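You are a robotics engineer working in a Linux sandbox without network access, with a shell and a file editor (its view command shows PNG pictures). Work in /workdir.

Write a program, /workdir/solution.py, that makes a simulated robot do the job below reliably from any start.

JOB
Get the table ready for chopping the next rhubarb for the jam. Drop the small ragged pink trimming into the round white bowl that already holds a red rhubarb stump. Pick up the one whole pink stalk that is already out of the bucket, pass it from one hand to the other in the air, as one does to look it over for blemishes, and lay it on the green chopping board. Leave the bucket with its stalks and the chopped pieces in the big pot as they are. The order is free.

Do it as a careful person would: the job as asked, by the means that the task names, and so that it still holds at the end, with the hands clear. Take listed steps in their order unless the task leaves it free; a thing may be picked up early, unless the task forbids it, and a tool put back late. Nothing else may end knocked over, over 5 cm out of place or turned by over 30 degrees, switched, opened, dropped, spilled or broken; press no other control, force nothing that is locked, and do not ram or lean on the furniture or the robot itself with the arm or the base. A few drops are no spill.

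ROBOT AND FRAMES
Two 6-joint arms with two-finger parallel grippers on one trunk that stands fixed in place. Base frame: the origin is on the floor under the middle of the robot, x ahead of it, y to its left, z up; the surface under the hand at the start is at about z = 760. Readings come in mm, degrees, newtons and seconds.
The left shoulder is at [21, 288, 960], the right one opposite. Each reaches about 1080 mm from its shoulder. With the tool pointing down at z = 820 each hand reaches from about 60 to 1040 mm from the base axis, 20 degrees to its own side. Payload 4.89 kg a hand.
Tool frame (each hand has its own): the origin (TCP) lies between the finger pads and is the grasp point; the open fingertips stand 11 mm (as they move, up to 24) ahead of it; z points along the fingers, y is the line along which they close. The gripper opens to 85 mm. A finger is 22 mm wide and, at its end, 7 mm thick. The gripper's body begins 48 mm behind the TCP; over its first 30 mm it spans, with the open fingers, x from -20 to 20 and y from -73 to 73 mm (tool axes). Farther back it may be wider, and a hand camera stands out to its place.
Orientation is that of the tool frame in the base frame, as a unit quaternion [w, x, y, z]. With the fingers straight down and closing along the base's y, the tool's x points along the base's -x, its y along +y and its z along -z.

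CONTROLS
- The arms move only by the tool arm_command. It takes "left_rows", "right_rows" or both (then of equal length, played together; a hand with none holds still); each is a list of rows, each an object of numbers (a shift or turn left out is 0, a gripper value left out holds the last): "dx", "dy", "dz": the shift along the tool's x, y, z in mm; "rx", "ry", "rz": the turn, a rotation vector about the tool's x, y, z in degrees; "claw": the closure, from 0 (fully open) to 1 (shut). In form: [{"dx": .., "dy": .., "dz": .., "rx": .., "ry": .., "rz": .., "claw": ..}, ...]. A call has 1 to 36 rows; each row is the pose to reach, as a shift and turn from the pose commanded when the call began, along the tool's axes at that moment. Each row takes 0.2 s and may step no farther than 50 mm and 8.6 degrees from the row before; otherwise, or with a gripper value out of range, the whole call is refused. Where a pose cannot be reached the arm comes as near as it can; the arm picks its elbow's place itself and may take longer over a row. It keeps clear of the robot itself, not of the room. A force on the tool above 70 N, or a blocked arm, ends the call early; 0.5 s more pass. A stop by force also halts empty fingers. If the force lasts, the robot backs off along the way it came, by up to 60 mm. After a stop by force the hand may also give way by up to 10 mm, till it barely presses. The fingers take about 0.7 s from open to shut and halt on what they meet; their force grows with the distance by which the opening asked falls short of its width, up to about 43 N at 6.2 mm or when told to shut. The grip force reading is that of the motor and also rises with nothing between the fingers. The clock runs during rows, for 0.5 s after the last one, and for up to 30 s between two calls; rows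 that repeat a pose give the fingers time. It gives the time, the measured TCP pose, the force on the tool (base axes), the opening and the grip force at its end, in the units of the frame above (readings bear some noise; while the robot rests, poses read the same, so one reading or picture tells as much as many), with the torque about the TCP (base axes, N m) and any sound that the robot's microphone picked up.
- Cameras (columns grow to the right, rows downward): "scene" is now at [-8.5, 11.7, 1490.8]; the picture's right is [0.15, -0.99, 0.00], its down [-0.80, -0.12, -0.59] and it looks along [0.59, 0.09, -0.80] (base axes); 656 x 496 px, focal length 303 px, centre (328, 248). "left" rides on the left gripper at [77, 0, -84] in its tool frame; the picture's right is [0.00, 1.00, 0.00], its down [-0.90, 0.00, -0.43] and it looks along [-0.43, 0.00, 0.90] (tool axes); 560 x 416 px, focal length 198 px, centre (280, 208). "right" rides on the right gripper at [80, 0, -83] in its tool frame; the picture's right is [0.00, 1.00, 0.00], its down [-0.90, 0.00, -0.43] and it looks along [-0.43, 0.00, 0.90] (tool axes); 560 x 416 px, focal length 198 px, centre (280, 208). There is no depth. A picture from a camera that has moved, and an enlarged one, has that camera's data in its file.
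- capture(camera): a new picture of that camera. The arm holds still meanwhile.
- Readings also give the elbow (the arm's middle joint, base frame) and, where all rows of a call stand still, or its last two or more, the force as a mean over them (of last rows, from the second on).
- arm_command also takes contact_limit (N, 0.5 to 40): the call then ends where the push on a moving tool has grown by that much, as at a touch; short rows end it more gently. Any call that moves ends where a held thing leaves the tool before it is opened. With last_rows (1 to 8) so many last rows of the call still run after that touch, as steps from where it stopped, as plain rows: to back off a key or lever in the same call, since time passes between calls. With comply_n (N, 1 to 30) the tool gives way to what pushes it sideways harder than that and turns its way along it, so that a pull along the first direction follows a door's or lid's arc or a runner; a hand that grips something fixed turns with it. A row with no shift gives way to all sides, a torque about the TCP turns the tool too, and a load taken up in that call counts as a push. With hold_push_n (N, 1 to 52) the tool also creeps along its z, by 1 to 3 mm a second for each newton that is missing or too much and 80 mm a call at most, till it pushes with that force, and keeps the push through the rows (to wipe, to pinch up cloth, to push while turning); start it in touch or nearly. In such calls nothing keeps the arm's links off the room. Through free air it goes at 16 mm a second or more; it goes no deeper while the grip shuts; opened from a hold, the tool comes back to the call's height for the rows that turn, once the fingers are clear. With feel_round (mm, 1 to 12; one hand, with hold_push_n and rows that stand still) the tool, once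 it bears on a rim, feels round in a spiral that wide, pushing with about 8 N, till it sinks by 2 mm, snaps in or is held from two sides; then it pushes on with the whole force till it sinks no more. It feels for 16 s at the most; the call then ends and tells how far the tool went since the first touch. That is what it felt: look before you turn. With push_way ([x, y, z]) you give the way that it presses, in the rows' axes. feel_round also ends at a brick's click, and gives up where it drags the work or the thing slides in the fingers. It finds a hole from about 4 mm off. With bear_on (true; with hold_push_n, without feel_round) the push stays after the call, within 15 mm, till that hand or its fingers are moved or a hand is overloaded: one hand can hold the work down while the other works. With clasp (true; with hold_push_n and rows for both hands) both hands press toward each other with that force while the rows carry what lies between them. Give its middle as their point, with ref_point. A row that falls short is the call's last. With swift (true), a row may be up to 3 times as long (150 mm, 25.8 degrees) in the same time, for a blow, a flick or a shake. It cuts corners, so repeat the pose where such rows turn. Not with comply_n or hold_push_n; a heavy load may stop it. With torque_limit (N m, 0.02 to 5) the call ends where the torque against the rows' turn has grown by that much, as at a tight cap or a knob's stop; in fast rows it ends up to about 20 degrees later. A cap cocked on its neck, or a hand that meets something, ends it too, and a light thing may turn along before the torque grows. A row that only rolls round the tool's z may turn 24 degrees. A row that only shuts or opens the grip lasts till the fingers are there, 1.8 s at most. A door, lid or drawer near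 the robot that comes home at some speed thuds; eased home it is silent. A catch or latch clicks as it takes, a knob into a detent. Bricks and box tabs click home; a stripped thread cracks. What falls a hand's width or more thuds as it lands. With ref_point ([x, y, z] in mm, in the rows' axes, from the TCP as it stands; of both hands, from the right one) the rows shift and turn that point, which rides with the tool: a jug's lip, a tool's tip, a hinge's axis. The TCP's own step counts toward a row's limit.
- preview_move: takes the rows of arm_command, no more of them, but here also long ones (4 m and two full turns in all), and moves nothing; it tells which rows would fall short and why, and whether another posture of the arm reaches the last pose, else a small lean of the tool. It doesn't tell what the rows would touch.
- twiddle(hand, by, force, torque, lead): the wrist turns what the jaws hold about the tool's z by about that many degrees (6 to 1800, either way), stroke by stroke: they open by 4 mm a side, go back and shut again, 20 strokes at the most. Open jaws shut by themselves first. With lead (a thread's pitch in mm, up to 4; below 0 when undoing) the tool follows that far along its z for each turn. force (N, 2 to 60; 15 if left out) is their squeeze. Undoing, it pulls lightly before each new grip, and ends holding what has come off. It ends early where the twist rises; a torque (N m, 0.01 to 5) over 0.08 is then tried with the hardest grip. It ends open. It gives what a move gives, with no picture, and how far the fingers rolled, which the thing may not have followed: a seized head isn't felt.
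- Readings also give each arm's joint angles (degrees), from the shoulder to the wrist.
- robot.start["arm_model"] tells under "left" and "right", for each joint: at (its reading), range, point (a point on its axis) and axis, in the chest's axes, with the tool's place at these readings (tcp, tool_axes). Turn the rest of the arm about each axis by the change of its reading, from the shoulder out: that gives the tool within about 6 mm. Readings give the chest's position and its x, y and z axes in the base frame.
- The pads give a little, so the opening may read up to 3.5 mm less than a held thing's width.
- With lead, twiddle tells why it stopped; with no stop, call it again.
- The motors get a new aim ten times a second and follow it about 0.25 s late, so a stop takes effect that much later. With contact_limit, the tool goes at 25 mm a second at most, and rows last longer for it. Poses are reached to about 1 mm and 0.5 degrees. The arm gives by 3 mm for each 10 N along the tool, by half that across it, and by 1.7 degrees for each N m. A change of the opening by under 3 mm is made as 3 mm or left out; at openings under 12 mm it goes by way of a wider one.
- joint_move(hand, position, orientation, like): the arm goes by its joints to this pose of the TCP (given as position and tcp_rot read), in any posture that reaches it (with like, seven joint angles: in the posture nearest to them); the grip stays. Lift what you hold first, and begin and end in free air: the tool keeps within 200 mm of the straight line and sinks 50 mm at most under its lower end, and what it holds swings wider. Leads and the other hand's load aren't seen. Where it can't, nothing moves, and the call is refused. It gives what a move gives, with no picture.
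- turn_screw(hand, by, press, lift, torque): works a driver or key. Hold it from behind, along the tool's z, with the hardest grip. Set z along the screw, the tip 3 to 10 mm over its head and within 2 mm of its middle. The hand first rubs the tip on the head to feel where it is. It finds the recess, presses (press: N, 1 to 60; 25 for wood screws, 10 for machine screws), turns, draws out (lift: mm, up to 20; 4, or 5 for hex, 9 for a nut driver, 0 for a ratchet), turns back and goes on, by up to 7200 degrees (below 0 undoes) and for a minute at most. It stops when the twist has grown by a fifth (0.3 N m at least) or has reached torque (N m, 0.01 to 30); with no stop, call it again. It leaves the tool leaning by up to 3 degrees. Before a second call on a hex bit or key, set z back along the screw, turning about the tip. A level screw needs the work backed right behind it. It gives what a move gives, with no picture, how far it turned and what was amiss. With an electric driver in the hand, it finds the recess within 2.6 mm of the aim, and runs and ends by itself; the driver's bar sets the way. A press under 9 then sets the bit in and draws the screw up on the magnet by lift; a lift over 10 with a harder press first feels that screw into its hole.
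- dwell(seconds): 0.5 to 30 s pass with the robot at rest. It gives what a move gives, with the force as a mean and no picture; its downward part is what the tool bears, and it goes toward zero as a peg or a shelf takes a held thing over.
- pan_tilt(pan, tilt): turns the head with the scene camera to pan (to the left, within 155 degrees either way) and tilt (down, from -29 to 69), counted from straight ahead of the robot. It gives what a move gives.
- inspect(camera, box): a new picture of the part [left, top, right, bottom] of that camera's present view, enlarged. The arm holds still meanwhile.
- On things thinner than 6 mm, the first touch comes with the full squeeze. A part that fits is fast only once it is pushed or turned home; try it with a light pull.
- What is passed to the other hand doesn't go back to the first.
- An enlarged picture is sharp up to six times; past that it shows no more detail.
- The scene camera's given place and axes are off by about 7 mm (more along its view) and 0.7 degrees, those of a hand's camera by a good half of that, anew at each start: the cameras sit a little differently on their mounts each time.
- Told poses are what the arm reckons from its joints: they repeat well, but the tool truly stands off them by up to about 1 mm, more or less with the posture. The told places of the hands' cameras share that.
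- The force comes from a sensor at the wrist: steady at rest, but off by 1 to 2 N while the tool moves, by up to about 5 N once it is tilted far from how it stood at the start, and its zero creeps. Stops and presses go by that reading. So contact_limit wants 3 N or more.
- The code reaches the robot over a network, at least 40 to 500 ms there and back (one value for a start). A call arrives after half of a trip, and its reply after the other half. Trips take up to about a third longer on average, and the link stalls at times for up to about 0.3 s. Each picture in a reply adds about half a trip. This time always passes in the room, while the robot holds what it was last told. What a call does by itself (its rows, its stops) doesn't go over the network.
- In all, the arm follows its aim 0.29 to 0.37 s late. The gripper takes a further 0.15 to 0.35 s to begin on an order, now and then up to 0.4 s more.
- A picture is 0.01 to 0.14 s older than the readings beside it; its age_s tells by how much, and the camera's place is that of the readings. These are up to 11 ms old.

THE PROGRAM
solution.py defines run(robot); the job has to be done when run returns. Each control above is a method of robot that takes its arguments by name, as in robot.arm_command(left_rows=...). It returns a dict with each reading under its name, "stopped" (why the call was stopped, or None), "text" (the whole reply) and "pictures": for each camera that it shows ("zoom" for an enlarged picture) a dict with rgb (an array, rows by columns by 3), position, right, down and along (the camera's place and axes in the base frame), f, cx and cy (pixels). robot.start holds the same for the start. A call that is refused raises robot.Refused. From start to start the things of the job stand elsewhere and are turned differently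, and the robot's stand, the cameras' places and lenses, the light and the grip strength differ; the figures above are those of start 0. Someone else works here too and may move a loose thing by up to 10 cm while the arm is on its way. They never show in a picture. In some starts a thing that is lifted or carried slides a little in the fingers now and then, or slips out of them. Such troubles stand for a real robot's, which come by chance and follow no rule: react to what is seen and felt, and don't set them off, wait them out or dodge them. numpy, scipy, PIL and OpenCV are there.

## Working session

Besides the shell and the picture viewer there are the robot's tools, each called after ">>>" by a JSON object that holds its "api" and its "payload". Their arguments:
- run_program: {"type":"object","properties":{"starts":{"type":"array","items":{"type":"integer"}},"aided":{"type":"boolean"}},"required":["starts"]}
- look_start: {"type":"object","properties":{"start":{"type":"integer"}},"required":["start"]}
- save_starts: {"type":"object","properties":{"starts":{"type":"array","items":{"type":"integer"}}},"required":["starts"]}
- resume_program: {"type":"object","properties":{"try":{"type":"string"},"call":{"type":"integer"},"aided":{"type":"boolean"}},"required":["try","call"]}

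Start 0 reads:
clock: 0.0
left_position: [543.2, 138.0, 1067.6]
left_tcp_rot: [0.0, 0.001, 1.0, 0.0]
left_ft_force: [0.0, 0.0, 0.0]
left_wrist_torque: [0.0, 0.0, 0.0]
left_finger_gap: 85.2
left_finger_force: 0.0
left_joint angles: [16.4, 7.8, 0.0, 92.7, 100.5, 90.0, 16.4]
left_elbow: [113.0, 397.1, 1381.0]
right_position: [581.8, -235.2, 1147.1]
right_tcp_rot: [0.0, 0.0, 1.0, 0.0]
right_ft_force: [0.0, 0.0, 0.0]
right_wrist_torque: [0.0, 0.0, 0.0]
right_finger_gap: 85.2
right_finger_force: 0.2
right_joint angles: [5.5, 6.1, 0.0, 82.9, 89.0, 90.0, 5.5]
right_elbow: [104.0, -409.1, 1383.2]
chest position: [-0.1, 0.1, 960.0]
chest axes: [[1.0, 0.0, 0.0], [0.0, 1.0, 0.0], [0.0, 0.0, 1.0]]
head pan, tilt: [8.6, 53.6]
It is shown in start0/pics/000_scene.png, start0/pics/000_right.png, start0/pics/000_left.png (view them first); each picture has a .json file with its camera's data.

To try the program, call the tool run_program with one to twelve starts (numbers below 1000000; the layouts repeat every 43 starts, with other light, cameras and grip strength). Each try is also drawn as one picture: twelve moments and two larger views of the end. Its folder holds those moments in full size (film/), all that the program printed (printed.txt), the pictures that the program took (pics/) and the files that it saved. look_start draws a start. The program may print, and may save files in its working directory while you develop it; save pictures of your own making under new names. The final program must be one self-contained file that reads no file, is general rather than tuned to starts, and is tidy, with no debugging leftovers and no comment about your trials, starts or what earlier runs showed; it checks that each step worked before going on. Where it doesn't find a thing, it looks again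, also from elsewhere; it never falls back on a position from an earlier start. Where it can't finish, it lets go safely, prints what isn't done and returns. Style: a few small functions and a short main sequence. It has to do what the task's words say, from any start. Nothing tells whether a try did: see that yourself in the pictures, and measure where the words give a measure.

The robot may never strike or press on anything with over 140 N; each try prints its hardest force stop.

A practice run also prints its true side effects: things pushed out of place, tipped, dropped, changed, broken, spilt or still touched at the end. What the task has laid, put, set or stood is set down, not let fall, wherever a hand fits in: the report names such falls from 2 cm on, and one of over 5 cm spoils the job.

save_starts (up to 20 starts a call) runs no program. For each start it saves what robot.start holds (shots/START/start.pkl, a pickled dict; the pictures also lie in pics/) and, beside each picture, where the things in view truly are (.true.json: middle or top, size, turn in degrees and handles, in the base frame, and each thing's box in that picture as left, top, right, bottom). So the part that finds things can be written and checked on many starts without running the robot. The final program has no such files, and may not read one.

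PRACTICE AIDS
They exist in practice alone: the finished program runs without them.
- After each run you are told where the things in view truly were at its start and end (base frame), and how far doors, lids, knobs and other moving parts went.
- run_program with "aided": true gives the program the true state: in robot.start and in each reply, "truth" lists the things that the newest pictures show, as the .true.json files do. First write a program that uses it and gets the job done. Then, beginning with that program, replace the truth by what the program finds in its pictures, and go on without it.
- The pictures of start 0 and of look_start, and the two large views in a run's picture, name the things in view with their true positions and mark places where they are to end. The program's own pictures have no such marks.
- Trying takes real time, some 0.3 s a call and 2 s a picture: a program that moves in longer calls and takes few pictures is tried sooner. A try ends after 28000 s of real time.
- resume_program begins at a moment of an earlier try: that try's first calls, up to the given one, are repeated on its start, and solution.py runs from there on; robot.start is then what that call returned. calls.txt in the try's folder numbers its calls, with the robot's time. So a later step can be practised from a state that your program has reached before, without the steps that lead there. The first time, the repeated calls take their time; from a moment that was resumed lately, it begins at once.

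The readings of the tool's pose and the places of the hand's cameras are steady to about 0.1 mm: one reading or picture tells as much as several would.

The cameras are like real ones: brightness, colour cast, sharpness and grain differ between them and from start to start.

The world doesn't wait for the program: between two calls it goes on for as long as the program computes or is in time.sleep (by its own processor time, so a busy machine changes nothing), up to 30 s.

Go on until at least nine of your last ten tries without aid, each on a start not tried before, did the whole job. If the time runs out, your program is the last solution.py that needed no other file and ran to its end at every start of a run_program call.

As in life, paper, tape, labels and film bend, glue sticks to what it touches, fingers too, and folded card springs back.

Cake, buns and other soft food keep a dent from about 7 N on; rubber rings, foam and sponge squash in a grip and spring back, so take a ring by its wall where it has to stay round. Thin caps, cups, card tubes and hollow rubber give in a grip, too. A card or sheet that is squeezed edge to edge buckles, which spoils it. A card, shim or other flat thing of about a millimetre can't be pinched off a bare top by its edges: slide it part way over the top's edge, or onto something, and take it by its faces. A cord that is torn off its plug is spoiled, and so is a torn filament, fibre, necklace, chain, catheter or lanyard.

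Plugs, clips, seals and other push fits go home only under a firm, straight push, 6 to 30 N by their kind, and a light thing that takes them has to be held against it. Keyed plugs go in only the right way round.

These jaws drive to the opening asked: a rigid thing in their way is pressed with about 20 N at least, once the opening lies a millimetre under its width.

```bash
cd /workdir; ls -laR . | head -50; cat start0/pics/*.json; nproc; free -g; python3 -c "import cv2, scipy, numpy; print(cv2.__version__, scipy.__version__, numpy.__version__)"
```

```text
.:
total 16
drwxr-xr-x  4 agent agent 4096 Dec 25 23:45 .
drwxr-xr-x 22 root  root  4096 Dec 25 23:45 ..
drwxr-xr-x  2 agent agent 4096 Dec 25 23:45 pics
drwxr-xr-x  3 agent agent 4096 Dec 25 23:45 start0

./pics:
total 8
drwxr-xr-x 2 agent agent 4096 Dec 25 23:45 .
drwxr-xr-x 4 agent agent 4096 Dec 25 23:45 ..

./start0:
total 12
drwxr-xr-x 3 agent agent 4096 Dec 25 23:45 .
drwxr-xr-x 4 agent agent 4096 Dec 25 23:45 ..
drwxr-xr-x 2 agent agent 4096 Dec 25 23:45 pics

./start0/pics:
total 1164
drwxr-xr-x 2 agent agent   4096 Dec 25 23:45 .
drwxr-xr-x 3 agent agent   4096 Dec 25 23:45 ..
-rw-r--r-- 1 agent agent    193 Jan  1  1970 000_left.json
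-rw-r--r-- 1 agent agent 336070 Jan  1  1970 000_left.png
-rw-r--r-- 1 agent agent    195 Jan  1  1970 000_right.json
-rw-r--r-- 1 agent agent 377411 Jan  1  1970 000_right.png
-rw-r--r-- 1 agent agent    194 Jan  1  1970 000_scene.json
-rw-r--r-- 1 agent agent 447574 Jan  1  1970 000_scene.png
{"position": [466.2, 139.2, 1152.2], "right": [0.0011, 1.0, 0.0014], "down": [0.9024, -0.0017, 0.4309], "along": [0.4309, 0.0008, -0.9024], "f": 197.8, "cx": 280.0, "cy": 208.0, "age_s": 0.087}{"position": [501.0, -236.2, 1231.1], "right": [-0.0002, 1.0, 0.0005], "down": [0.9026, -0.0001, 0.4304], "along": [0.4304, 0.0005, -0.9026], "f": 197.8, "cx": 280.0, "cy": 208.0, "age_s": 0.108}{"position": [-8.5, 11.7, 1490.8], "right": [0.1496, -0.9887, 0.0], "down": [-0.7958, -0.1204, -0.5934], "along": [0.5868, 0.0888, -0.8049], "f": 302.9, "cx": 328.0, "cy": 248.0, "age_s": 0.103}2
               total        used        free      shared  buff/cache   available
Mem:               3           0           3           0           0           3
Swap:              0           0           0
4.12.0 1.16.1 2.3.5
```

View /workdir/start0/pics/000_scene.png

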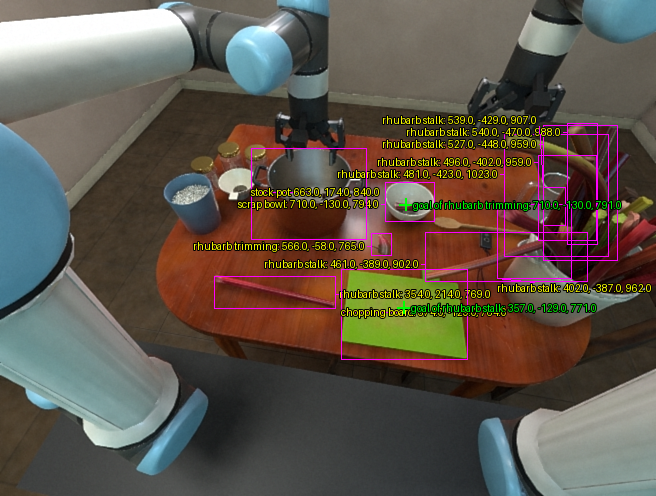

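View /workdir/start0/pics/000_right.png

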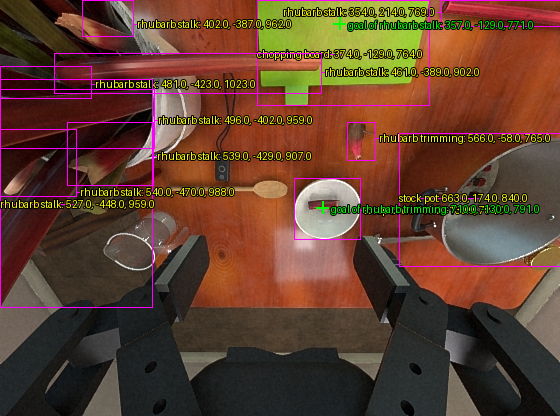

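View /workdir/start0/pics/000_left.png

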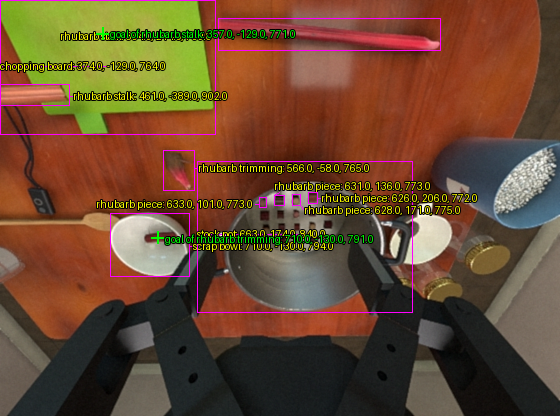

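>>> {"api": "save_starts", "payload": {"starts": [0,1,2,3,4,5,6,7,8,9,10,11,12,13,14,15,16,17,18,19]}}

```text
shots/0: start.pkl, pics/000_scene.true.json, pics/000_right.true.json, pics/000_left.true.json
shots/1: start.pkl, pics/000_scene.true.json, pics/000_right.true.json, pics/000_left.true.json
shots/2: start.pkl, pics/000_scene.true.json, pics/000_right.true.json, pics/000_left.true.json
shots/3: start.pkl, pics/000_scene.true.json, pics/000_right.true.json, pics/000_left.true.json
shots/4: start.pkl, pics/000_scene.true.json, pics/000_right.true.json, pics/000_left.true.json
start 5: the simulator could not run this start; take another
shots/6: start.pkl, pics/000_scene.true.json, pics/000_right.true.json, pics/000_left.true.json
shots/7: start.pkl, pics/000_scene.true.json, pics/000_right.true.json, pics/000_left.true.json
shots/8: start.pkl, pics/000_scene.true.json, pics/000_right.true.json, pics/000_left.true.json
shots/9: start.pkl, pics/000_scene.true.json, pics/000_right.true.json, pics/000_left.true.json
shots/10: start.pkl, pics/000_scene.true.json, pics/000_right.true.json, pics/000_left.true.json
shots/11: start.pkl, pics/000_scene.true.json, pics/000_right.true.json, pics/000_left.true.json
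shots/12: start.pkl, pics/000_scene.true.json, pics/000_right.true.json, pics/000_left.true.json
shots/13: start.pkl, pics/000_scene.true.json, pics/000_right.true.json, pics/000_left.true.json
shots/14: start.pkl, pics/000_scene.true.json, pics/000_right.true.json, pics/000_left.true.json
shots/15: start.pkl, pics/000_scene.true.json, pics/000_right.true.json, pics/000_left.true.json
shots/16: start.pkl, pics/000_scene.true.json, pics/000_right.true.json, pics/000_left.true.json
shots/17: start.pkl, pics/000_scene.true.json, pics/000_right.true.json, pics/000_left.true.json
shots/18: start.pkl, pics/000_scene.true.json, pics/000_right.true.json, pics/000_left.true.json
shots/19: start.pkl, pics/000_scene.true.json, pics/000_right.true.json, pics/000_left.true.json
```

```bash
cd /workdir; ls -R shots/0; cat shots/0/pics/000_scene.true.json; python3 -c "
import pickle
s=pickle.load(open('shots/0/start.pkl','rb'))
for k,v in s.items():
    if k=='pictures':
        for c,p in v.items(): print(c,{a:(b if a!='rgb' else b.shape) for a,b in p.items()})
    else: print(k,repr(v))
"
```

```text
shots/0:
pics
start.pkl

shots/0/pics:
000_left.json
000_left.png
000_left.true.json
000_right.json
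000_right.png
000_right.true.json
000_scene.json
000_scene.png
000_scene.true.json
{"time_s": 0.0, "things": [{"name": "rhubarb trimming", "centre": [566.0, -58.0, 765.0], "size": [59.0, 87.0, 11.0], "yaw": -83.0, "tilt": 3, "foot_top_z": [758.0, 772.0], "box": [371, 233, 391, 255]}, {"name": "scrap bowl", "centre": [710.0, -130.0, 794.0], "size": [150.0, 148.0, 68.0], "yaw": 90.0, "tilt": 0, "foot_top_z": [760.0, 828.0], "box": [385, 182, 434, 221]}, {"name": "rhubarb stalk", "centre": [354.0, 214.0, 769.0], "size": [341.0, 24.0, 24.0], "yaw": 86.0, "tilt": 0, "foot_top_z": [757.0, 781.0], "box": [214, 276, 335, 308]}, {"name": "chopping board", "centre": [374.0, -129.0, 764.0], "size": [298.0, 238.0, 8.0], "yaw": 91.0, "tilt": 0, "foot_top_z": [760.0, 768.0], "box": [341, 269, 467, 359]}, {"name": "rhubarb stalk", "centre": [481.0, -423.0, 1023.0], "size": [593.0, 27.0, 125.0], "yaw": 97.0, "tilt": 50, "foot_top_z": [755.0, 1292.0], "box": [504, 134, 608, 256]}, {"name": "rhubarb stalk", "centre": [496.0, -402.0, 959.0], "size": [395.0, 33.0, 34.0], "yaw": 40.0, "tilt": 94, "foot_top_z": [761.0, 1158.0], "box": [538, 155, 596, 240]}, {"name": "stock pot", "centre": [663.0, 174.0, 840.0], "size": [339.0, 233.0, 160.0], "yaw": 94.0, "tilt": 0, "foot_top_z": [760.0, 920.0], "handles": [[652.0, 331.0, 906.0], [674.0, 16.0, 906.0]], "box": [251, 148, 366, 239]}, {"name": "rhubarb stalk", "centre": [527.0, -448.0, 959.0], "size": [449.0, 35.0, 56.0], "yaw": -9.0, "tilt": 58, "foot_top_z": [753.0, 1165.0], "box": [543, 125, 617, 260]}, {"name": "rhubarb stalk", "centre": [540.0, -470.0, 988.0], "size": [489.0, 36.0, 73.0], "yaw": 88.0, "tilt": 62, "foot_top_z": [754.0, 1222.0], "box": [567, 123, 597, 244]}, {"name": "rhubarb stalk", "centre": [402.0, -387.0, 962.0], "size": [472.0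, 41.0, 87.0], "yaw": 91.0, "tilt": 53, "foot_top_z": [749.0, 1175.0], "box": [497, 204, 571, 278]}, {"name": "rhubarb piece", "centre": [628.0, 171.0, 775.0], "size": [17.0, 17.0, 20.0], "yaw": 90.0, "tilt": 0, "foot_top_z": [765.0, 785.0]}, {"name": "rhubarb piece", "centre": [631.0, 136.0, 773.0], "size": [21.0, 20.0, 16.0], "yaw": 90.0, "tilt": 0, "foot_top_z": [765.0, 781.0]}, {"name": "rhubarb piece", "centre": [633.0, 101.0, 773.0], "size": [13.0, 19.0, 17.0], "yaw": 90.0, "tilt": 0, "foot_top_z": [765.0, 782.0]}, {"name": "rhubarb stalk", "centre": [539.0, -429.0, 907.0], "size": [289.0, 29.0, 36.0], "yaw": 7.0, "tilt": 81, "foot_top_z": [761.0, 1053.0], "box": [543, 187, 565, 225]}, {"name": "rhubarb piece", "centre": [626.0, 206.0, 772.0], "size": [17.0, 22.0, 14.0], "yaw": 90.0, "tilt": 0, "foot_top_z": [765.0, 779.0]}, {"name": "rhubarb stalk", "centre": [461.0, -389.0, 902.0], "size": [419.0, 30.0, 236.0], "yaw": 95.0, "tilt": 9, "foot_top_z": [756.0, 1049.0], "box": [425, 232, 587, 281]}]}stopped None
text 'clock: 0.0\nleft_position: [543.2, 138.0, 1067.6]\nleft_tcp_rot: [0.0, 0.001, 1.0, 0.0]\nleft_ft_force: [0.0, 0.0, 0.0]\nleft_wrist_torque: [0.0, 0.0, 0.0]\nleft_finger_gap: 85.2\nleft_finger_force: 0.0\nleft_joint angles: [16.4, 7.8, 0.0, 92.7, 100.5, 90.0, 16.4]\nleft_elbow: [113.0, 397.1, 1381.0]\nright_position: [581.8, -235.2, 1147.1]\nright_tcp_rot: [0.0, 0.0, 1.0, 0.0]\nright_ft_force: [0.0, 0.0, 0.0]\nright_wrist_torque: [0.0, 0.0, 0.0]\nright_finger_gap: 85.2\nright_finger_force: 0.2\nright_joint angles: [5.5, 6.1, 0.0, 82.9, 89.0, 90.0, 5.5]\nright_elbow: [104.0, -409.1, 1383.2]\nchest position: [-0.1, 0.1, 960.0]\nchest axes: [[1.0, 0.0, 0.0], [0.0, 1.0, 0.0], [0.0, 0.0, 1.0]]\nhead pan, tilt: [8.6, 53.6]'
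clock 0.0
left_position [543.2, 138.0, 1067.6]
left_tcp_rot [0.0, 0.001, 1.0, 0.0]
left_ft_force [0.0, 0.0, 0.0]
left_wrist_torque [0.0, 0.0, 0.0]
left_finger_gap 85.2
left_finger_force 0.0
left_joint angles [16.4, 7.8, 0.0, 92.7, 100.5, 90.0, 16.4]
left_elbow [113.0, 397.1, 1381.0]
right_position [581.8, -235.2, 1147.1]
right_tcp_rot [0.0, 0.0, 1.0, 0.0]
right_ft_force [0.0, 0.0, 0.0]
right_wrist_torque [0.0, 0.0, 0.0]
right_finger_gap 85.2
right_finger_force 0.2
right_joint angles [5.5, 6.1, 0.0, 82.9, 89.0, 90.0, 5.5]
right_elbow [104.0, -409.1, 1383.2]
chest position [-0.1, 0.1, 960.0]
chest axes [[1.0, 0.0, 0.0], [0.0, 1.0, 0.0], [0.0, 0.0, 1.0]]
head pan, tilt [8.6, 53.6]
scene {'position': array([  -8.5,   11.7, 1490.8]), 'right': array([ 0.1496, -0.9887,  0.    ]), 'down': array([-0.7958, -0.1204, -0.5934]), 'along': array([ 0.5868,  0.0888, -0.8049]), 'f': 302.9, 'cx': 328.0, 'cy': 248.0, 'age_s': 0.103, 'rgb': (496, 656, 3)}
right {'position': array([ 501. , -236.2, 1231.1]), 'right': array([-2.e-04,  1.e+00,  5.e-04]), 'down': array([ 9.026e-01, -1.000e-04,  4.304e-01]), 'along': array([ 4.304e-01,  5.000e-04, -9.026e-01]), 'f': 197.8, 'cx': 280.0, 'cy': 208.0, 'age_s': 0.108, 'rgb': (416, 560, 3)}
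left {'position': array([ 466.2,  139.2, 1152.2]), 'right': array([0.0011, 1.    , 0.0014]), 'down': array([ 0.9024, -0.0017,  0.4309]), 'along': array([ 4.309e-01,  8.000e-04, -9.024e-01]), 'f': 197.8, 'cx': 280.0, 'cy': 208.0, 'age_s': 0.087, 'rgb': (416, 560, 3)}
arm_model {'left': {'at': [16.43, 7.82, 0.0, 92.69, 100.51, 90.02, 16.36], 'range': [[-170.0, 170.0], [-95.0, 112.0], [0.0, 0.0], [2.0, 164.0], [-66.0, 273.0], [-170.0, 170.0], [-175.0, 175.0]], 'point': [[60.0, 420.0, 0.0], [21.0, 287.6, 0.0], [21.0, 287.6, 0.0], [113.5, 396.9, 421.1], [483.1, 287.9, 349.6], [447.2, 166.1, 349.6], [543.2, 137.8, 249.6]], 'axis': [[0.0, 0.0, -1.0], [0.2829, 0.9592, 0.0], [0.0, 0.0, 0.0], [0.2829, 0.9592, 0.0], [-0.2829, -0.9592, 0.0], [0.9592, -0.2829, 0.0001], [-0.0002, -0.0003, 1.0]], 'slides': [False, False, False, False, False, False, False], 'tcp': [543.2, 137.9, 107.5], 'tool_axes': [[-1.0, 0.0013, -0.0002], [0.0013, 1.0, 0.0003], [0.0002, 0.0003, -1.0]]}, 'right': {'at': [5.51, 6.12, 0.0, 82.91, 89.0, 90.03, 5.52], 'range': [[-170.0, 170.0], [-95.0, 112.0], [0.0, 0.0], [2.0, 164.0], [-66.0, 273.0], [-170.0, 170.0], [-175.0, 175.0]], 'point': [[60.0, -420.0, 0.0], [46.8, -282.6, 0.0], [46.8, -282.6, 0.0], [104.4, -408.7, 422.6], [494.5, -371.1, 429.2], [482.3, -244.6, 429.2], [581.8, -235.1, 329.2]], 'axis': [[0.0, 0.0, 1.0], [-0.096, 0.9954, 0.0], [0.0, 0.0, 0.0], [-0.096, 0.9954, 0.0], [0.096, -0.9954, 0.0], [-0.9954, -0.096, 0.0005], [-0.0005, -0.0005, -1.0]], 'slides': [False, False, False, False, False, False, False], 'tcp': [581.8, -235.2, 187.1], 'tool_axes': [[-1.0, 0.0001, 0.0005], [0.0001, 1.0, -0.0005], [-0.0005, -0.0005, -1.0]]}}
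```

```bash
cd /workdir; mkdir -p dev v; cat > dev/common.py <<'E'
import pickle, json, glob, os, numpy as np, cv2
def load(s): return pickle.load(open(f'/workdir/shots/{s}/start.pkl','rb'))
def truth(s):
    out={}
    for c in ('scene','left','right'):
        for t in json.load(open(f'/workdir/shots/{s}/pics/000_{c}.true.json'))['things']:
            out[(t['name'],tuple(t['centre']))]=t
    return list(out.values())
def starts(): return sorted(int(os.path.basename(p)) for p in glob.glob('/workdir/shots/*') if os.path.exists(p+'/start.pkl'))
def montage(ims,cols,path):
    h=max(i.shape[0] for i in ims); w=max(i.shape[1] for i in ims)
    rows=(len(ims)+cols-1)//cols
    M=np.zeros((rows*h,cols*w,3),np.uint8)
    for k,i in enumerate(ims):
        if i.ndim==2: i=np.dstack([i]*3)
        M[k//cols*h:k//cols*h+i.shape[0],k%cols*w:k%cols*w+i.shape[1]]=i
    cv2.imwrite(path,M[...,::-1])
def label(im,t):
    im=np.ascontiguousarray(im).copy(); cv2.putText(im,str(t),(5,20),0,0.7,(255,255,0),2); return im
E
cd dev; python3 -c "
from common import *
S=starts()
for k in range(0,len(S),9):
    montage([label(load(s)['pictures']['scene']['rgb'],s) for s in S[k:k+9]],3,f'../v/m{k//9}.png')
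for s in S:
    st=load(s); T=truth(s)
    print(s, st['left_position'],st['right_position'],st['head pan, tilt'],st['chest position'],st['pictures']['scene']['position'], st['pictures']['scene']['f'])
    for t in T:
        if t['name']=='rhubarb piece' or (t['name']=='rhubarb stalk' and t['centre'][2]>820): continue
        print('    ',t['name'],t['centre'],t['size'],t['yaw'],t['tilt'],t['foot_top_z'])
"
```

```text
0 [543.2, 138.0, 1067.6] [581.8, -235.2, 1147.1] [8.6, 53.6] [-0.1, 0.1, 960.0] [  -8.5   11.7 1490.8] 302.9
     rhubarb trimming [566.0, -58.0, 765.0] [59.0, 87.0, 11.0] -83.0 3 [758.0, 772.0]
     scrap bowl [710.0, -130.0, 794.0] [150.0, 148.0, 68.0] 90.0 0 [760.0, 828.0]
     rhubarb stalk [354.0, 214.0, 769.0] [341.0, 24.0, 24.0] 86.0 0 [757.0, 781.0]
     chopping board [374.0, -129.0, 764.0] [298.0, 238.0, 8.0] 91.0 0 [760.0, 768.0]
     stock pot [663.0, 174.0, 840.0] [339.0, 233.0, 160.0] 94.0 0 [760.0, 920.0]
1 [545.8, 126.4, 1087.9] [306.1, -237.9, 1089.7] [10.0, 61.3] [0.0, 0.2, 960.0] [ -18.1   12.  1480.9] 246.2
     rhubarb trimming [561.0, -212.0, 765.0] [59.0, 87.0, 11.0] 90.0 3 [758.0, 772.0]
     scrap bowl [710.0, -180.0, 794.0] [150.0, 148.0, 68.0] 90.0 0 [760.0, 828.0]
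     rhubarb stalk [357.0, 192.0, 769.0] [341.0, 24.0, 24.0] 122.0 0 [757.0, 781.0]
     chopping board [374.0, -178.0, 764.0] [298.0, 238.0, 8.0] 91.0 0 [760.0, 768.0]
     stock pot [663.0, 124.0, 840.0] [339.0, 233.0, 160.0] 94.0 0 [760.0, 920.0]
2 [551.6, 96.7, 1110.4] [411.3, -235.9, 1115.1] [-20.0, 52.2] [0.0, -0.0, 959.9] [ -10.9  -27.4 1492.8] 257.2
     rhubarb trimming [665.0, -115.0, 765.0] [59.0, 87.0, 11.0] -88.0 3 [758.0, 772.0]
     scrap bowl [810.0, -180.0, 794.0] [150.0, 148.0, 68.0] 90.0 0 [760.0, 828.0]
     rhubarb stalk [475.0, 141.0, 769.0] [341.0, 24.0, 24.0] -138.0 0 [757.0, 781.0]
     chopping board [474.0, -179.0, 764.0] [298.0, 238.0, 8.0] 91.0 0 [760.0, 768.0]
     stock pot [763.0, 124.0, 840.0] [339.0, 233.0, 160.0] 94.0 0 [760.0, 920.0]
3 [537.0, 159.9, 1079.4] [414.3, -230.9, 1098.8] [11.2, 47.9] [0.2, 0.0, 960.0] [  -3.2   16.4 1499. ] 311.4
     rhubarb trimming [613.0, -94.0, 765.0] [59.0, 87.0, 11.0] -24.0 3 [758.0, 772.0]
     scrap bowl [760.0, -130.0, 794.0] [150.0, 148.0, 68.0] 90.0 0 [760.0, 828.0]
     rhubarb stalk [353.0, 224.0, 769.0] [341.0, 24.0, 24.0] 103.0 0 [757.0, 781.0]
     chopping board [424.0, -129.0, 764.0] [298.0, 238.0, 8.0] 91.0 0 [760.0, 768.0]
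4 [575.8, 269.0, 1140.7] [607.5, -244.1, 1076.3] [18.2, 51.0] [-0.1, -0.1, 960.0] [  -8.8   25.3 1494.5] 273.7
     rhubarb trimming [634.0, -136.0, 765.0] [59.0, 87.0, 11.0] 170.0 3 [758.0, 772.0]
     scrap bowl [760.0, -130.0, 794.0] [150.0, 148.0, 68.0] 90.0 0 [760.0, 828.0]
     rhubarb stalk [331.0, 357.0, 769.0] [341.0, 24.0, 24.0] -93.0 0 [757.0, 781.0]
     chopping board [395.0, 6.0, 764.0] [298.0, 238.0, 8.0] 5.0 0 [760.0, 768.0]
6 [473.3, 30.2, 1112.1] [304.8, -240.6, 1046.2] [-9.6, 50.4] [0.0, 0.1, 959.9] [  -5.3  -13.6 1495.4] 249.6
     rhubarb trimming [561.0, -263.0, 765.0] [59.0, 87.0, 11.0] 90.0 3 [758.0, 772.0]
     scrap bowl [710.0, -230.0, 794.0] [150.0, 148.0, 68.0] 90.0 0 [760.0, 828.0]
     rhubarb stalk [325.0, 184.0, 769.0] [341.0, 24.0, 24.0] 136.0 0 [757.0, 781.0]
     chopping board [374.0, -229.0, 764.0] [298.0, 238.0, 8.0] 91.0 0 [760.0, 768.0]
     stock pot [663.0, 74.0, 840.0] [339.0, 233.0, 160.0] 94.0 0 [760.0, 920.0]
7 [628.2, 181.4, 1054.4] [709.6, -342.3, 1060.9] [7.9, 47.8] [0.0, -0.1, 959.9] [  -2.4   11.6 1499.1] 314.3
     rhubarb trimming [598.0, -92.0, 765.0] [59.0, 87.0, 11.0] 5.0 3 [758.0, 772.0]
     scrap bowl [760.0, -130.0, 794.0] [150.0, 148.0, 68.0] 90.0 0 [760.0, 828.0]
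     rhubarb stalk [316.0, 221.0, 769.0] [341.0, 24.0, 24.0] 94.0 0 [757.0, 781.0]
     chopping board [424.0, -129.0, 764.0] [298.0, 238.0, 8.0] 91.0 0 [760.0, 768.0]
     stock pot [713.0, 174.0, 840.0] [339.0, 233.0, 160.0] 94.0 0 [760.0, 920.0]Traceback (most recent call last):
  File "<string>", line 11, in <module>
    print('    ',t['name'],t['centre'],t['size'],t['yaw'],t['tilt'],t['foot_top_z'])
                                       ~^^^^^^^^
KeyError: 'size'
```

View /workdir/v/m0.png

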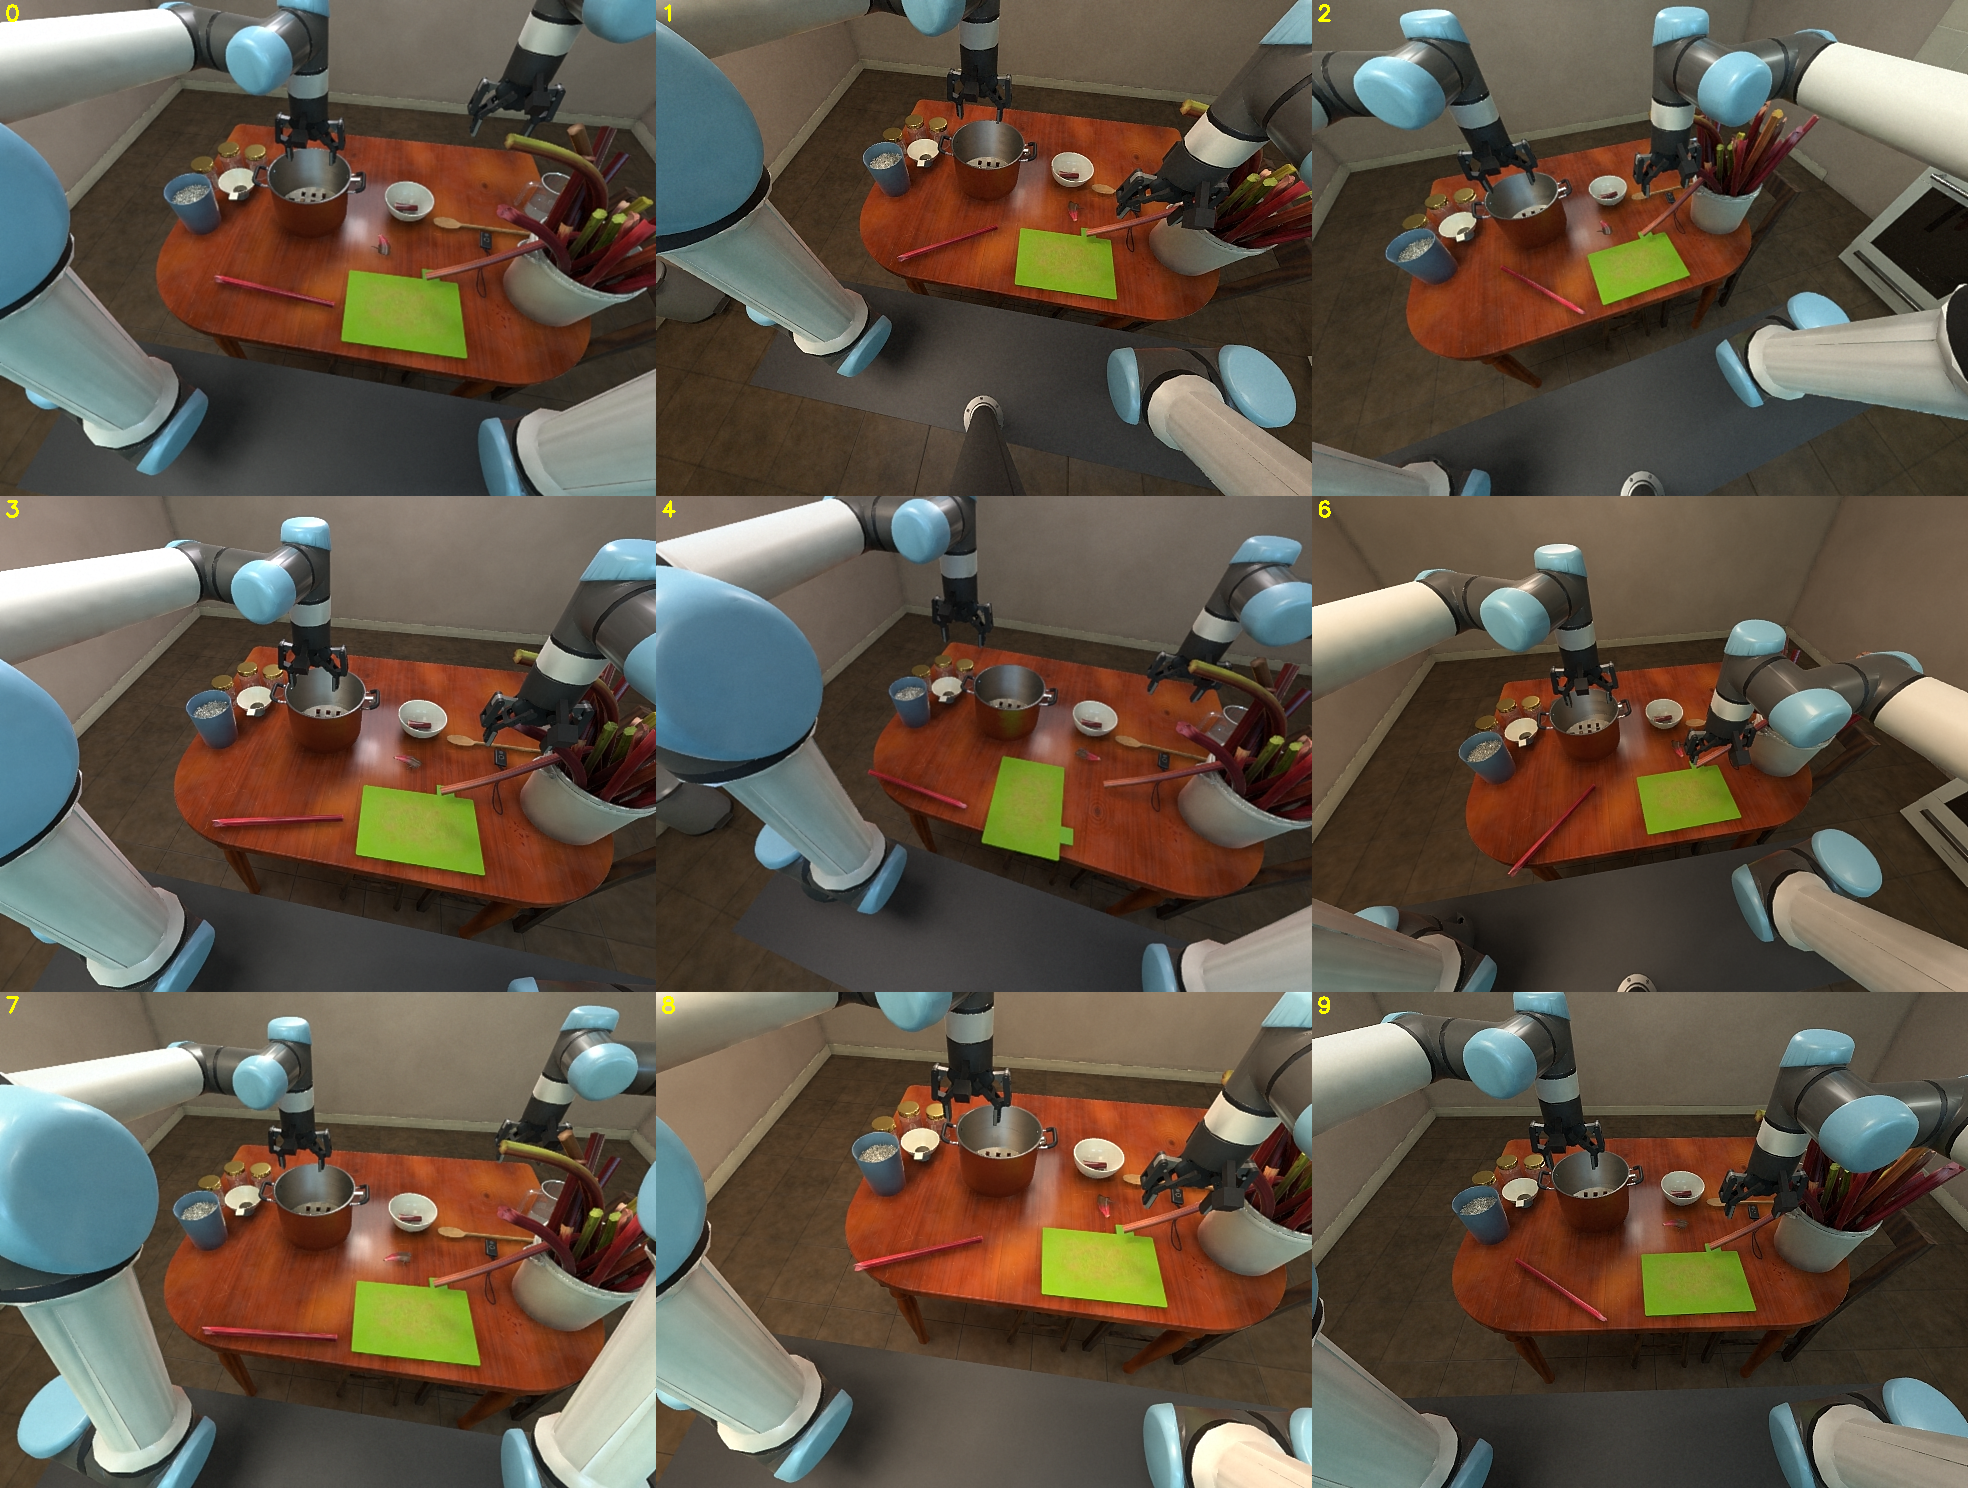

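View /workdir/v/m1.png

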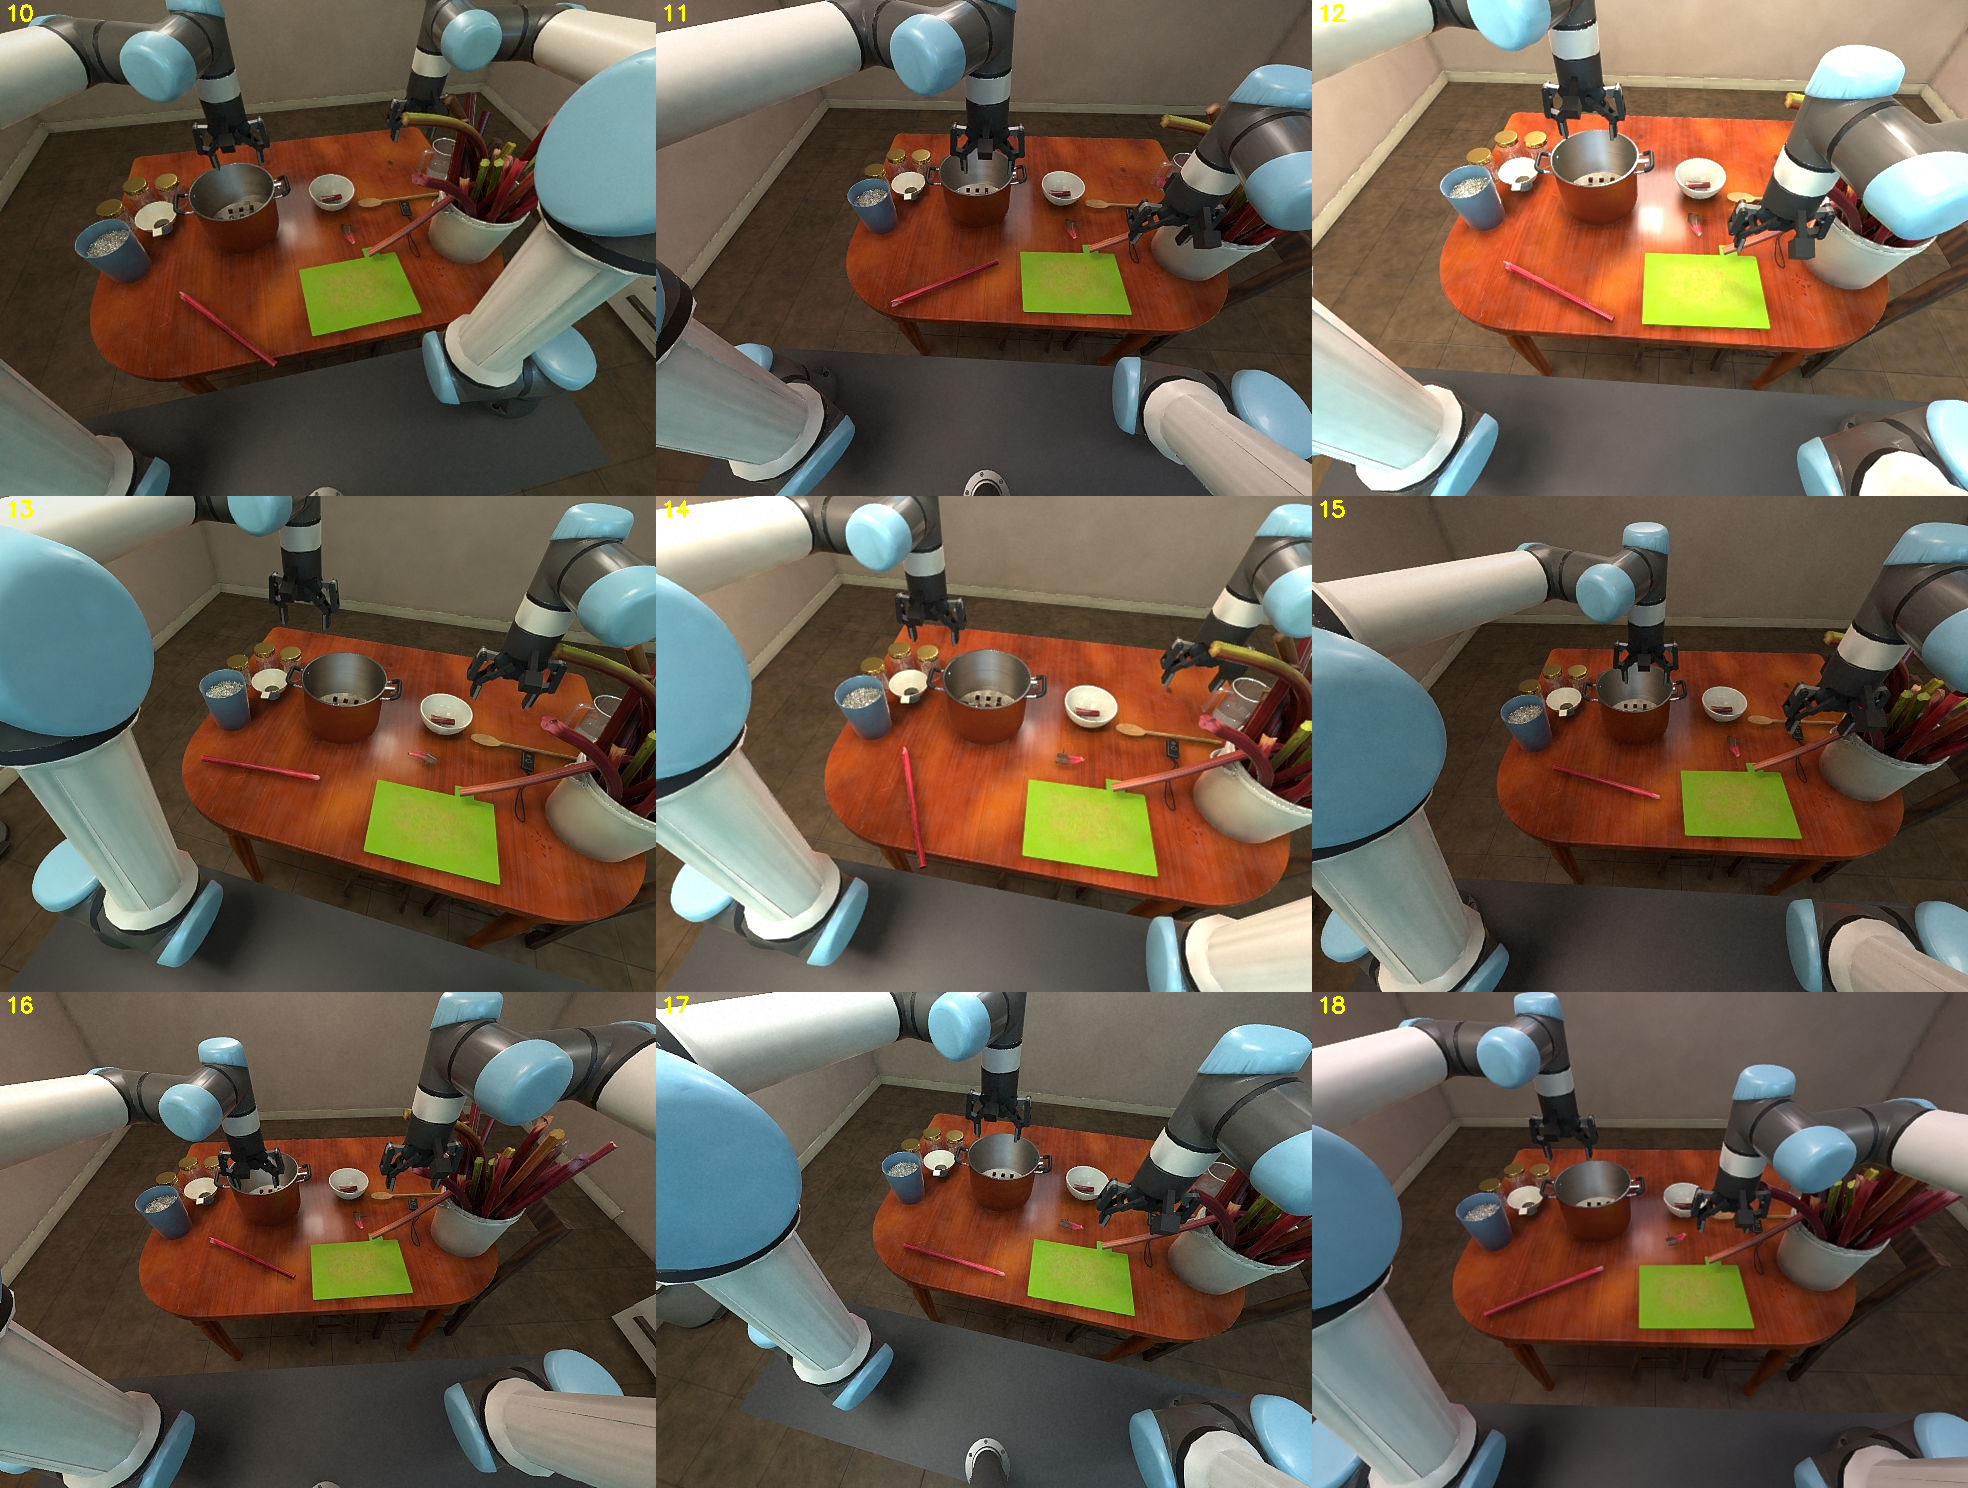

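>>> {"api": "save_starts", "payload": {"starts": [20,21,22,23,24,25,26,27,28,29,30,31,48]}}

```text
shots/20: start.pkl, pics/000_scene.true.json, pics/000_right.true.json, pics/000_left.true.json
shots/21: start.pkl, pics/000_scene.true.json, pics/000_right.true.json, pics/000_left.true.json
shots/22: start.pkl, pics/000_scene.true.json, pics/000_right.true.json, pics/000_left.true.json
shots/23: start.pkl, pics/000_scene.true.json, pics/000_right.true.json, pics/000_left.true.json
shots/24: start.pkl, pics/000_scene.true.json, pics/000_right.true.json, pics/000_left.true.json
shots/25: start.pkl, pics/000_scene.true.json, pics/000_right.true.json, pics/000_left.true.json
shots/26: start.pkl, pics/000_scene.true.json, pics/000_right.true.json, pics/000_left.true.json
shots/27: start.pkl, pics/000_scene.true.json, pics/000_right.true.json, pics/000_left.true.json
shots/28: start.pkl, pics/000_scene.true.json, pics/000_right.true.json, pics/000_left.true.json
shots/29: start.pkl, pics/000_scene.true.json, pics/000_right.true.json, pics/000_left.true.json
shots/30: start.pkl, pics/000_scene.true.json, pics/000_right.true.json, pics/000_left.true.json
shots/31: start.pkl, pics/000_scene.true.json, pics/000_right.true.json, pics/000_left.true.json
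shots/48: start.pkl, pics/000_scene.true.json, pics/000_right.true.json, pics/000_left.true.json
```

```bash
cd /workdir/dev; python3 -c "
from common import *
S=starts()
montage([label(load(s)['pictures']['scene']['rgb'][60:420,100:],s) for s in S[18:]],4,f'../v/m2.png')
for s in S:
    st=load(s); T=truth(s)
    o=f'{s} L{np.round(st[\"left_position\"]).astype(int)} R{np.round(st[\"right_position\"]).astype(int)}'
    for t in sorted(T,key=lambda t:t['name']):
        if t['name']=='rhubarb piece' or (t['name']=='rhubarb stalk' and t['centre'][2]>820) or 'pot' in t['name']: continue
        o+=f' {t[\"name\"].split()[-1][:5]} {[int(v) for v in t[\"centre\"]]} {t.get(\"yaw\")}'
    print(o)
"
```

```text
0 L[ 543  138 1068] R[ 582 -235 1147] board [374, -129, 764] 91.0 stalk [354, 214, 769] 86.0 trimm [566, -58, 765] -83.0 bowl [710, -130, 794] 90.0
1 L[ 546  126 1088] R[ 306 -238 1090] board [374, -178, 764] 91.0 stalk [357, 192, 769] 122.0 trimm [561, -212, 765] 90.0 bowl [710, -180, 794] 90.0
2 L[ 552   97 1110] R[ 411 -236 1115] board [474, -179, 764] 91.0 stalk [475, 141, 769] -138.0 trimm [665, -115, 765] -88.0 bowl [810, -180, 794] 90.0
3 L[ 537  160 1079] R[ 414 -231 1099] board [424, -129, 764] 91.0 stalk [353, 224, 769] 103.0 trimm [613, -94, 765] -24.0 bowl [760, -130, 794] 90.0
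4 L[ 576  269 1141] R[ 608 -244 1076] board [395, 6, 764] 5.0 stalk [331, 357, 769] -93.0 trimm [634, -136, 765] 170.0 bowl [760, -130, 794] 90.0
6 L[ 473   30 1112] R[ 305 -241 1046] board [374, -229, 764] 91.0 stalk [325, 184, 769] 136.0 trimm [561, -263, 765] 90.0 bowl [710, -230, 794] 90.0
7 L[ 628  181 1054] R[ 710 -342 1061] handl [592, -479, 885] None board [424, -129, 764] 91.0 stalk [316, 221, 769] 94.0 trimm [598, -92, 765] 5.0 bowl [760, -130, 794] 90.0
8 L[ 549  110 1102] R[ 397 -259 1077] board [474, -229, 764] 91.0 stalk [425, 235, 769] 114.0 trimm [661, -263, 765] 90.0 bowl [810, -230, 794] 90.0
9 L[ 547  126 1107] R[ 410 -239 1088] board [474, -179, 764] 91.0 stalk [443, 209, 769] -126.0 trimm [675, -144, 765] -13.0 bowl [810, -180, 794] 90.0
10 L[ 556   70 1085] R[ 587 -352 1082] board [374, -178, 764] 91.0 stalk [319, 182, 769] 44.0 trimm [561, -212, 765] 90.0 bowl [710, -180, 794] 90.0
11 L[ 473   26 1116] R[ 350 -319 1052] board [424, -228, 764] 91.0 stalk [385, 139, 769] 118.0 trimm [611, -262, 765] 90.0 bowl [760, -230, 794] 90.0
12 L[ 543  136 1110] R[ 338 -192 1047] board [424, -129, 764] 91.0 stalk [376, 238, 769] 65.0 trimm [619, -126, 765] 97.0 bowl [760, -130, 794] 90.0
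13 L[ 621  246 1125] R[ 533 -172 1082] board [424, -129, 764] 91.0 stalk [453, 343, 769] -85.0 trimm [611, -86, 765] -19.0 bowl [760, -130, 794] 90.0
14 L[ 590  230 1076] R[ 565 -315 1055] board [374, -179, 764] 91.0 stalk [335, 254, 769] 26.0 trimm [550, -134, 765] -174.0 bowl [710, -180, 794] 90.0
15 L[ 560   32 1064] R[ 376 -288 1104] board [424, -228, 764] 91.0 stalk [454, 149, 769] -105.0 trimm [611, -262, 765] 90.0 bowl [760, -230, 794] 90.0
16 L[ 542  143 1048] R[ 427 -207 1125] board [474, -129, 764] 91.0 stalk [513, 218, 769] 60.0 trimm [661, -163, 765] 90.0 bowl [810, -130, 794] 90.0
17 L[ 548  119 1105] R[ 345 -177 1091] board [424, -179, 764] 91.0 stalk [370, 214, 769] -95.0 trimm [599, -147, 765] 175.0 bowl [760, -180, 794] 90.0
18 L[ 626  189 1103] R[ 447 -159 1048] board [474, -129, 764] 91.0 stalk [461, 284, 769] -61.0 trimm [676, -94, 765] -149.0 bowl [810, -130, 794] 90.0
19 L[ 621  225 1060] R[ 612 -260 1103] board [374, -129, 764] 91.0 stalk [381, 328, 769] 78.0 trimm [560, -88, 765] -150.0 bowl [710, -130, 794] 90.0
20 L[ 556   72 1056] R[ 364 -303 1065] board [424, -228, 764] 91.0 stalk [378, 171, 769] 137.0 trimm [611, -262, 765] 90.0 bowl [760, -230, 794] 90.0
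21 L[ 589  157 1052] R[ 714 -330 1040] handl [642, -529, 885] None board [474, -178, 764] 91.0 stalk [437, 200, 769] -133.0 trimm [658, -133, 765] 34.0 bowl [810, -180, 794] 90.0
22 L[ 559   46 1075] R[ 383 -278 1043] board [424, -229, 764] 91.0 stalk [357, 100, 769] 128.0 trimm [611, -263, 765] 90.0 bowl [760, -230, 794] 90.0
23 L[ 601  209 1090] R[ 418 -224 1120] board [424, -129, 764] 91.0 stalk [356, 307, 769] -117.0 trimm [635, -189, 765] 179.0 bowl [760, -130, 794] 90.0
24 L[ 678  312 1049] R[ 421 -218 1096] board [474, -129, 764] 91.0 funne [790, 423, 793] -170.0 stalk [385, 245, 769] -79.0 trimm [670, -76, 765] 128.0 bowl [810, -130, 794] 90.0 tub [660, 500, 833] 50.0
25 L[ 554   84 1051] R[ 495 -263 1101] board [345, -121, 764] -2.0 stalk [390, 225, 769] 99.0 trimm [561, -263, 765] 90.0 bowl [710, -230, 794] 90.0
26 L[ 588  112 1047] R[ 557 -276 1124] board [374, -179, 764] 91.0 stalk [334, 218, 769] -148.0 trimm [581, -183, 765] -169.0 bowl [710, -180, 794] 90.0
27 L[ 530  182 1088] R[ 420 -222 1112] board [424, -179, 764] 91.0 stalk [375, 226, 769] 61.0 trimm [635, -152, 765] -178.0 bowl [760, -180, 794] 90.0
28 L[ 544  134 1083] R[ 350 -320 1130] board [374, -228, 764] 91.0 stalk [342, 216, 769] 109.0 trimm [561, -262, 765] 90.0 bowl [710, -230, 794] 90.0
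29 L[ 610  282 1132] R[ 342 -184 1087] board [374, -129, 764] 91.0 stalk [345, 229, 769] 72.0 trimm [569, -75, 765] 97.0 bowl [710, -130, 794] 90.0
30 L[ 528  188 1095] R[ 403 -251 1054] board [424, -129, 764] 91.0 stalk [412, 213, 769] 136.0 trimm [609, -88, 765] -148.0 bowl [760, -130, 794] 90.0
31 L[ 532  179 1147] R[ 394 -264 1061] board [474, -229, 764] 91.0 stalk [428, 253, 769] 84.0 trimm [666, -223, 765] 168.0 bowl [810, -230, 794] 90.0
48 L[ 556   67 1065] R[ 402 -252 1132] board [424, -229, 764] 91.0 stalk [396, 180, 769] -158.0 trimm [618, -172, 765] 64.0 bowl [760, -230, 794] 90.0
```

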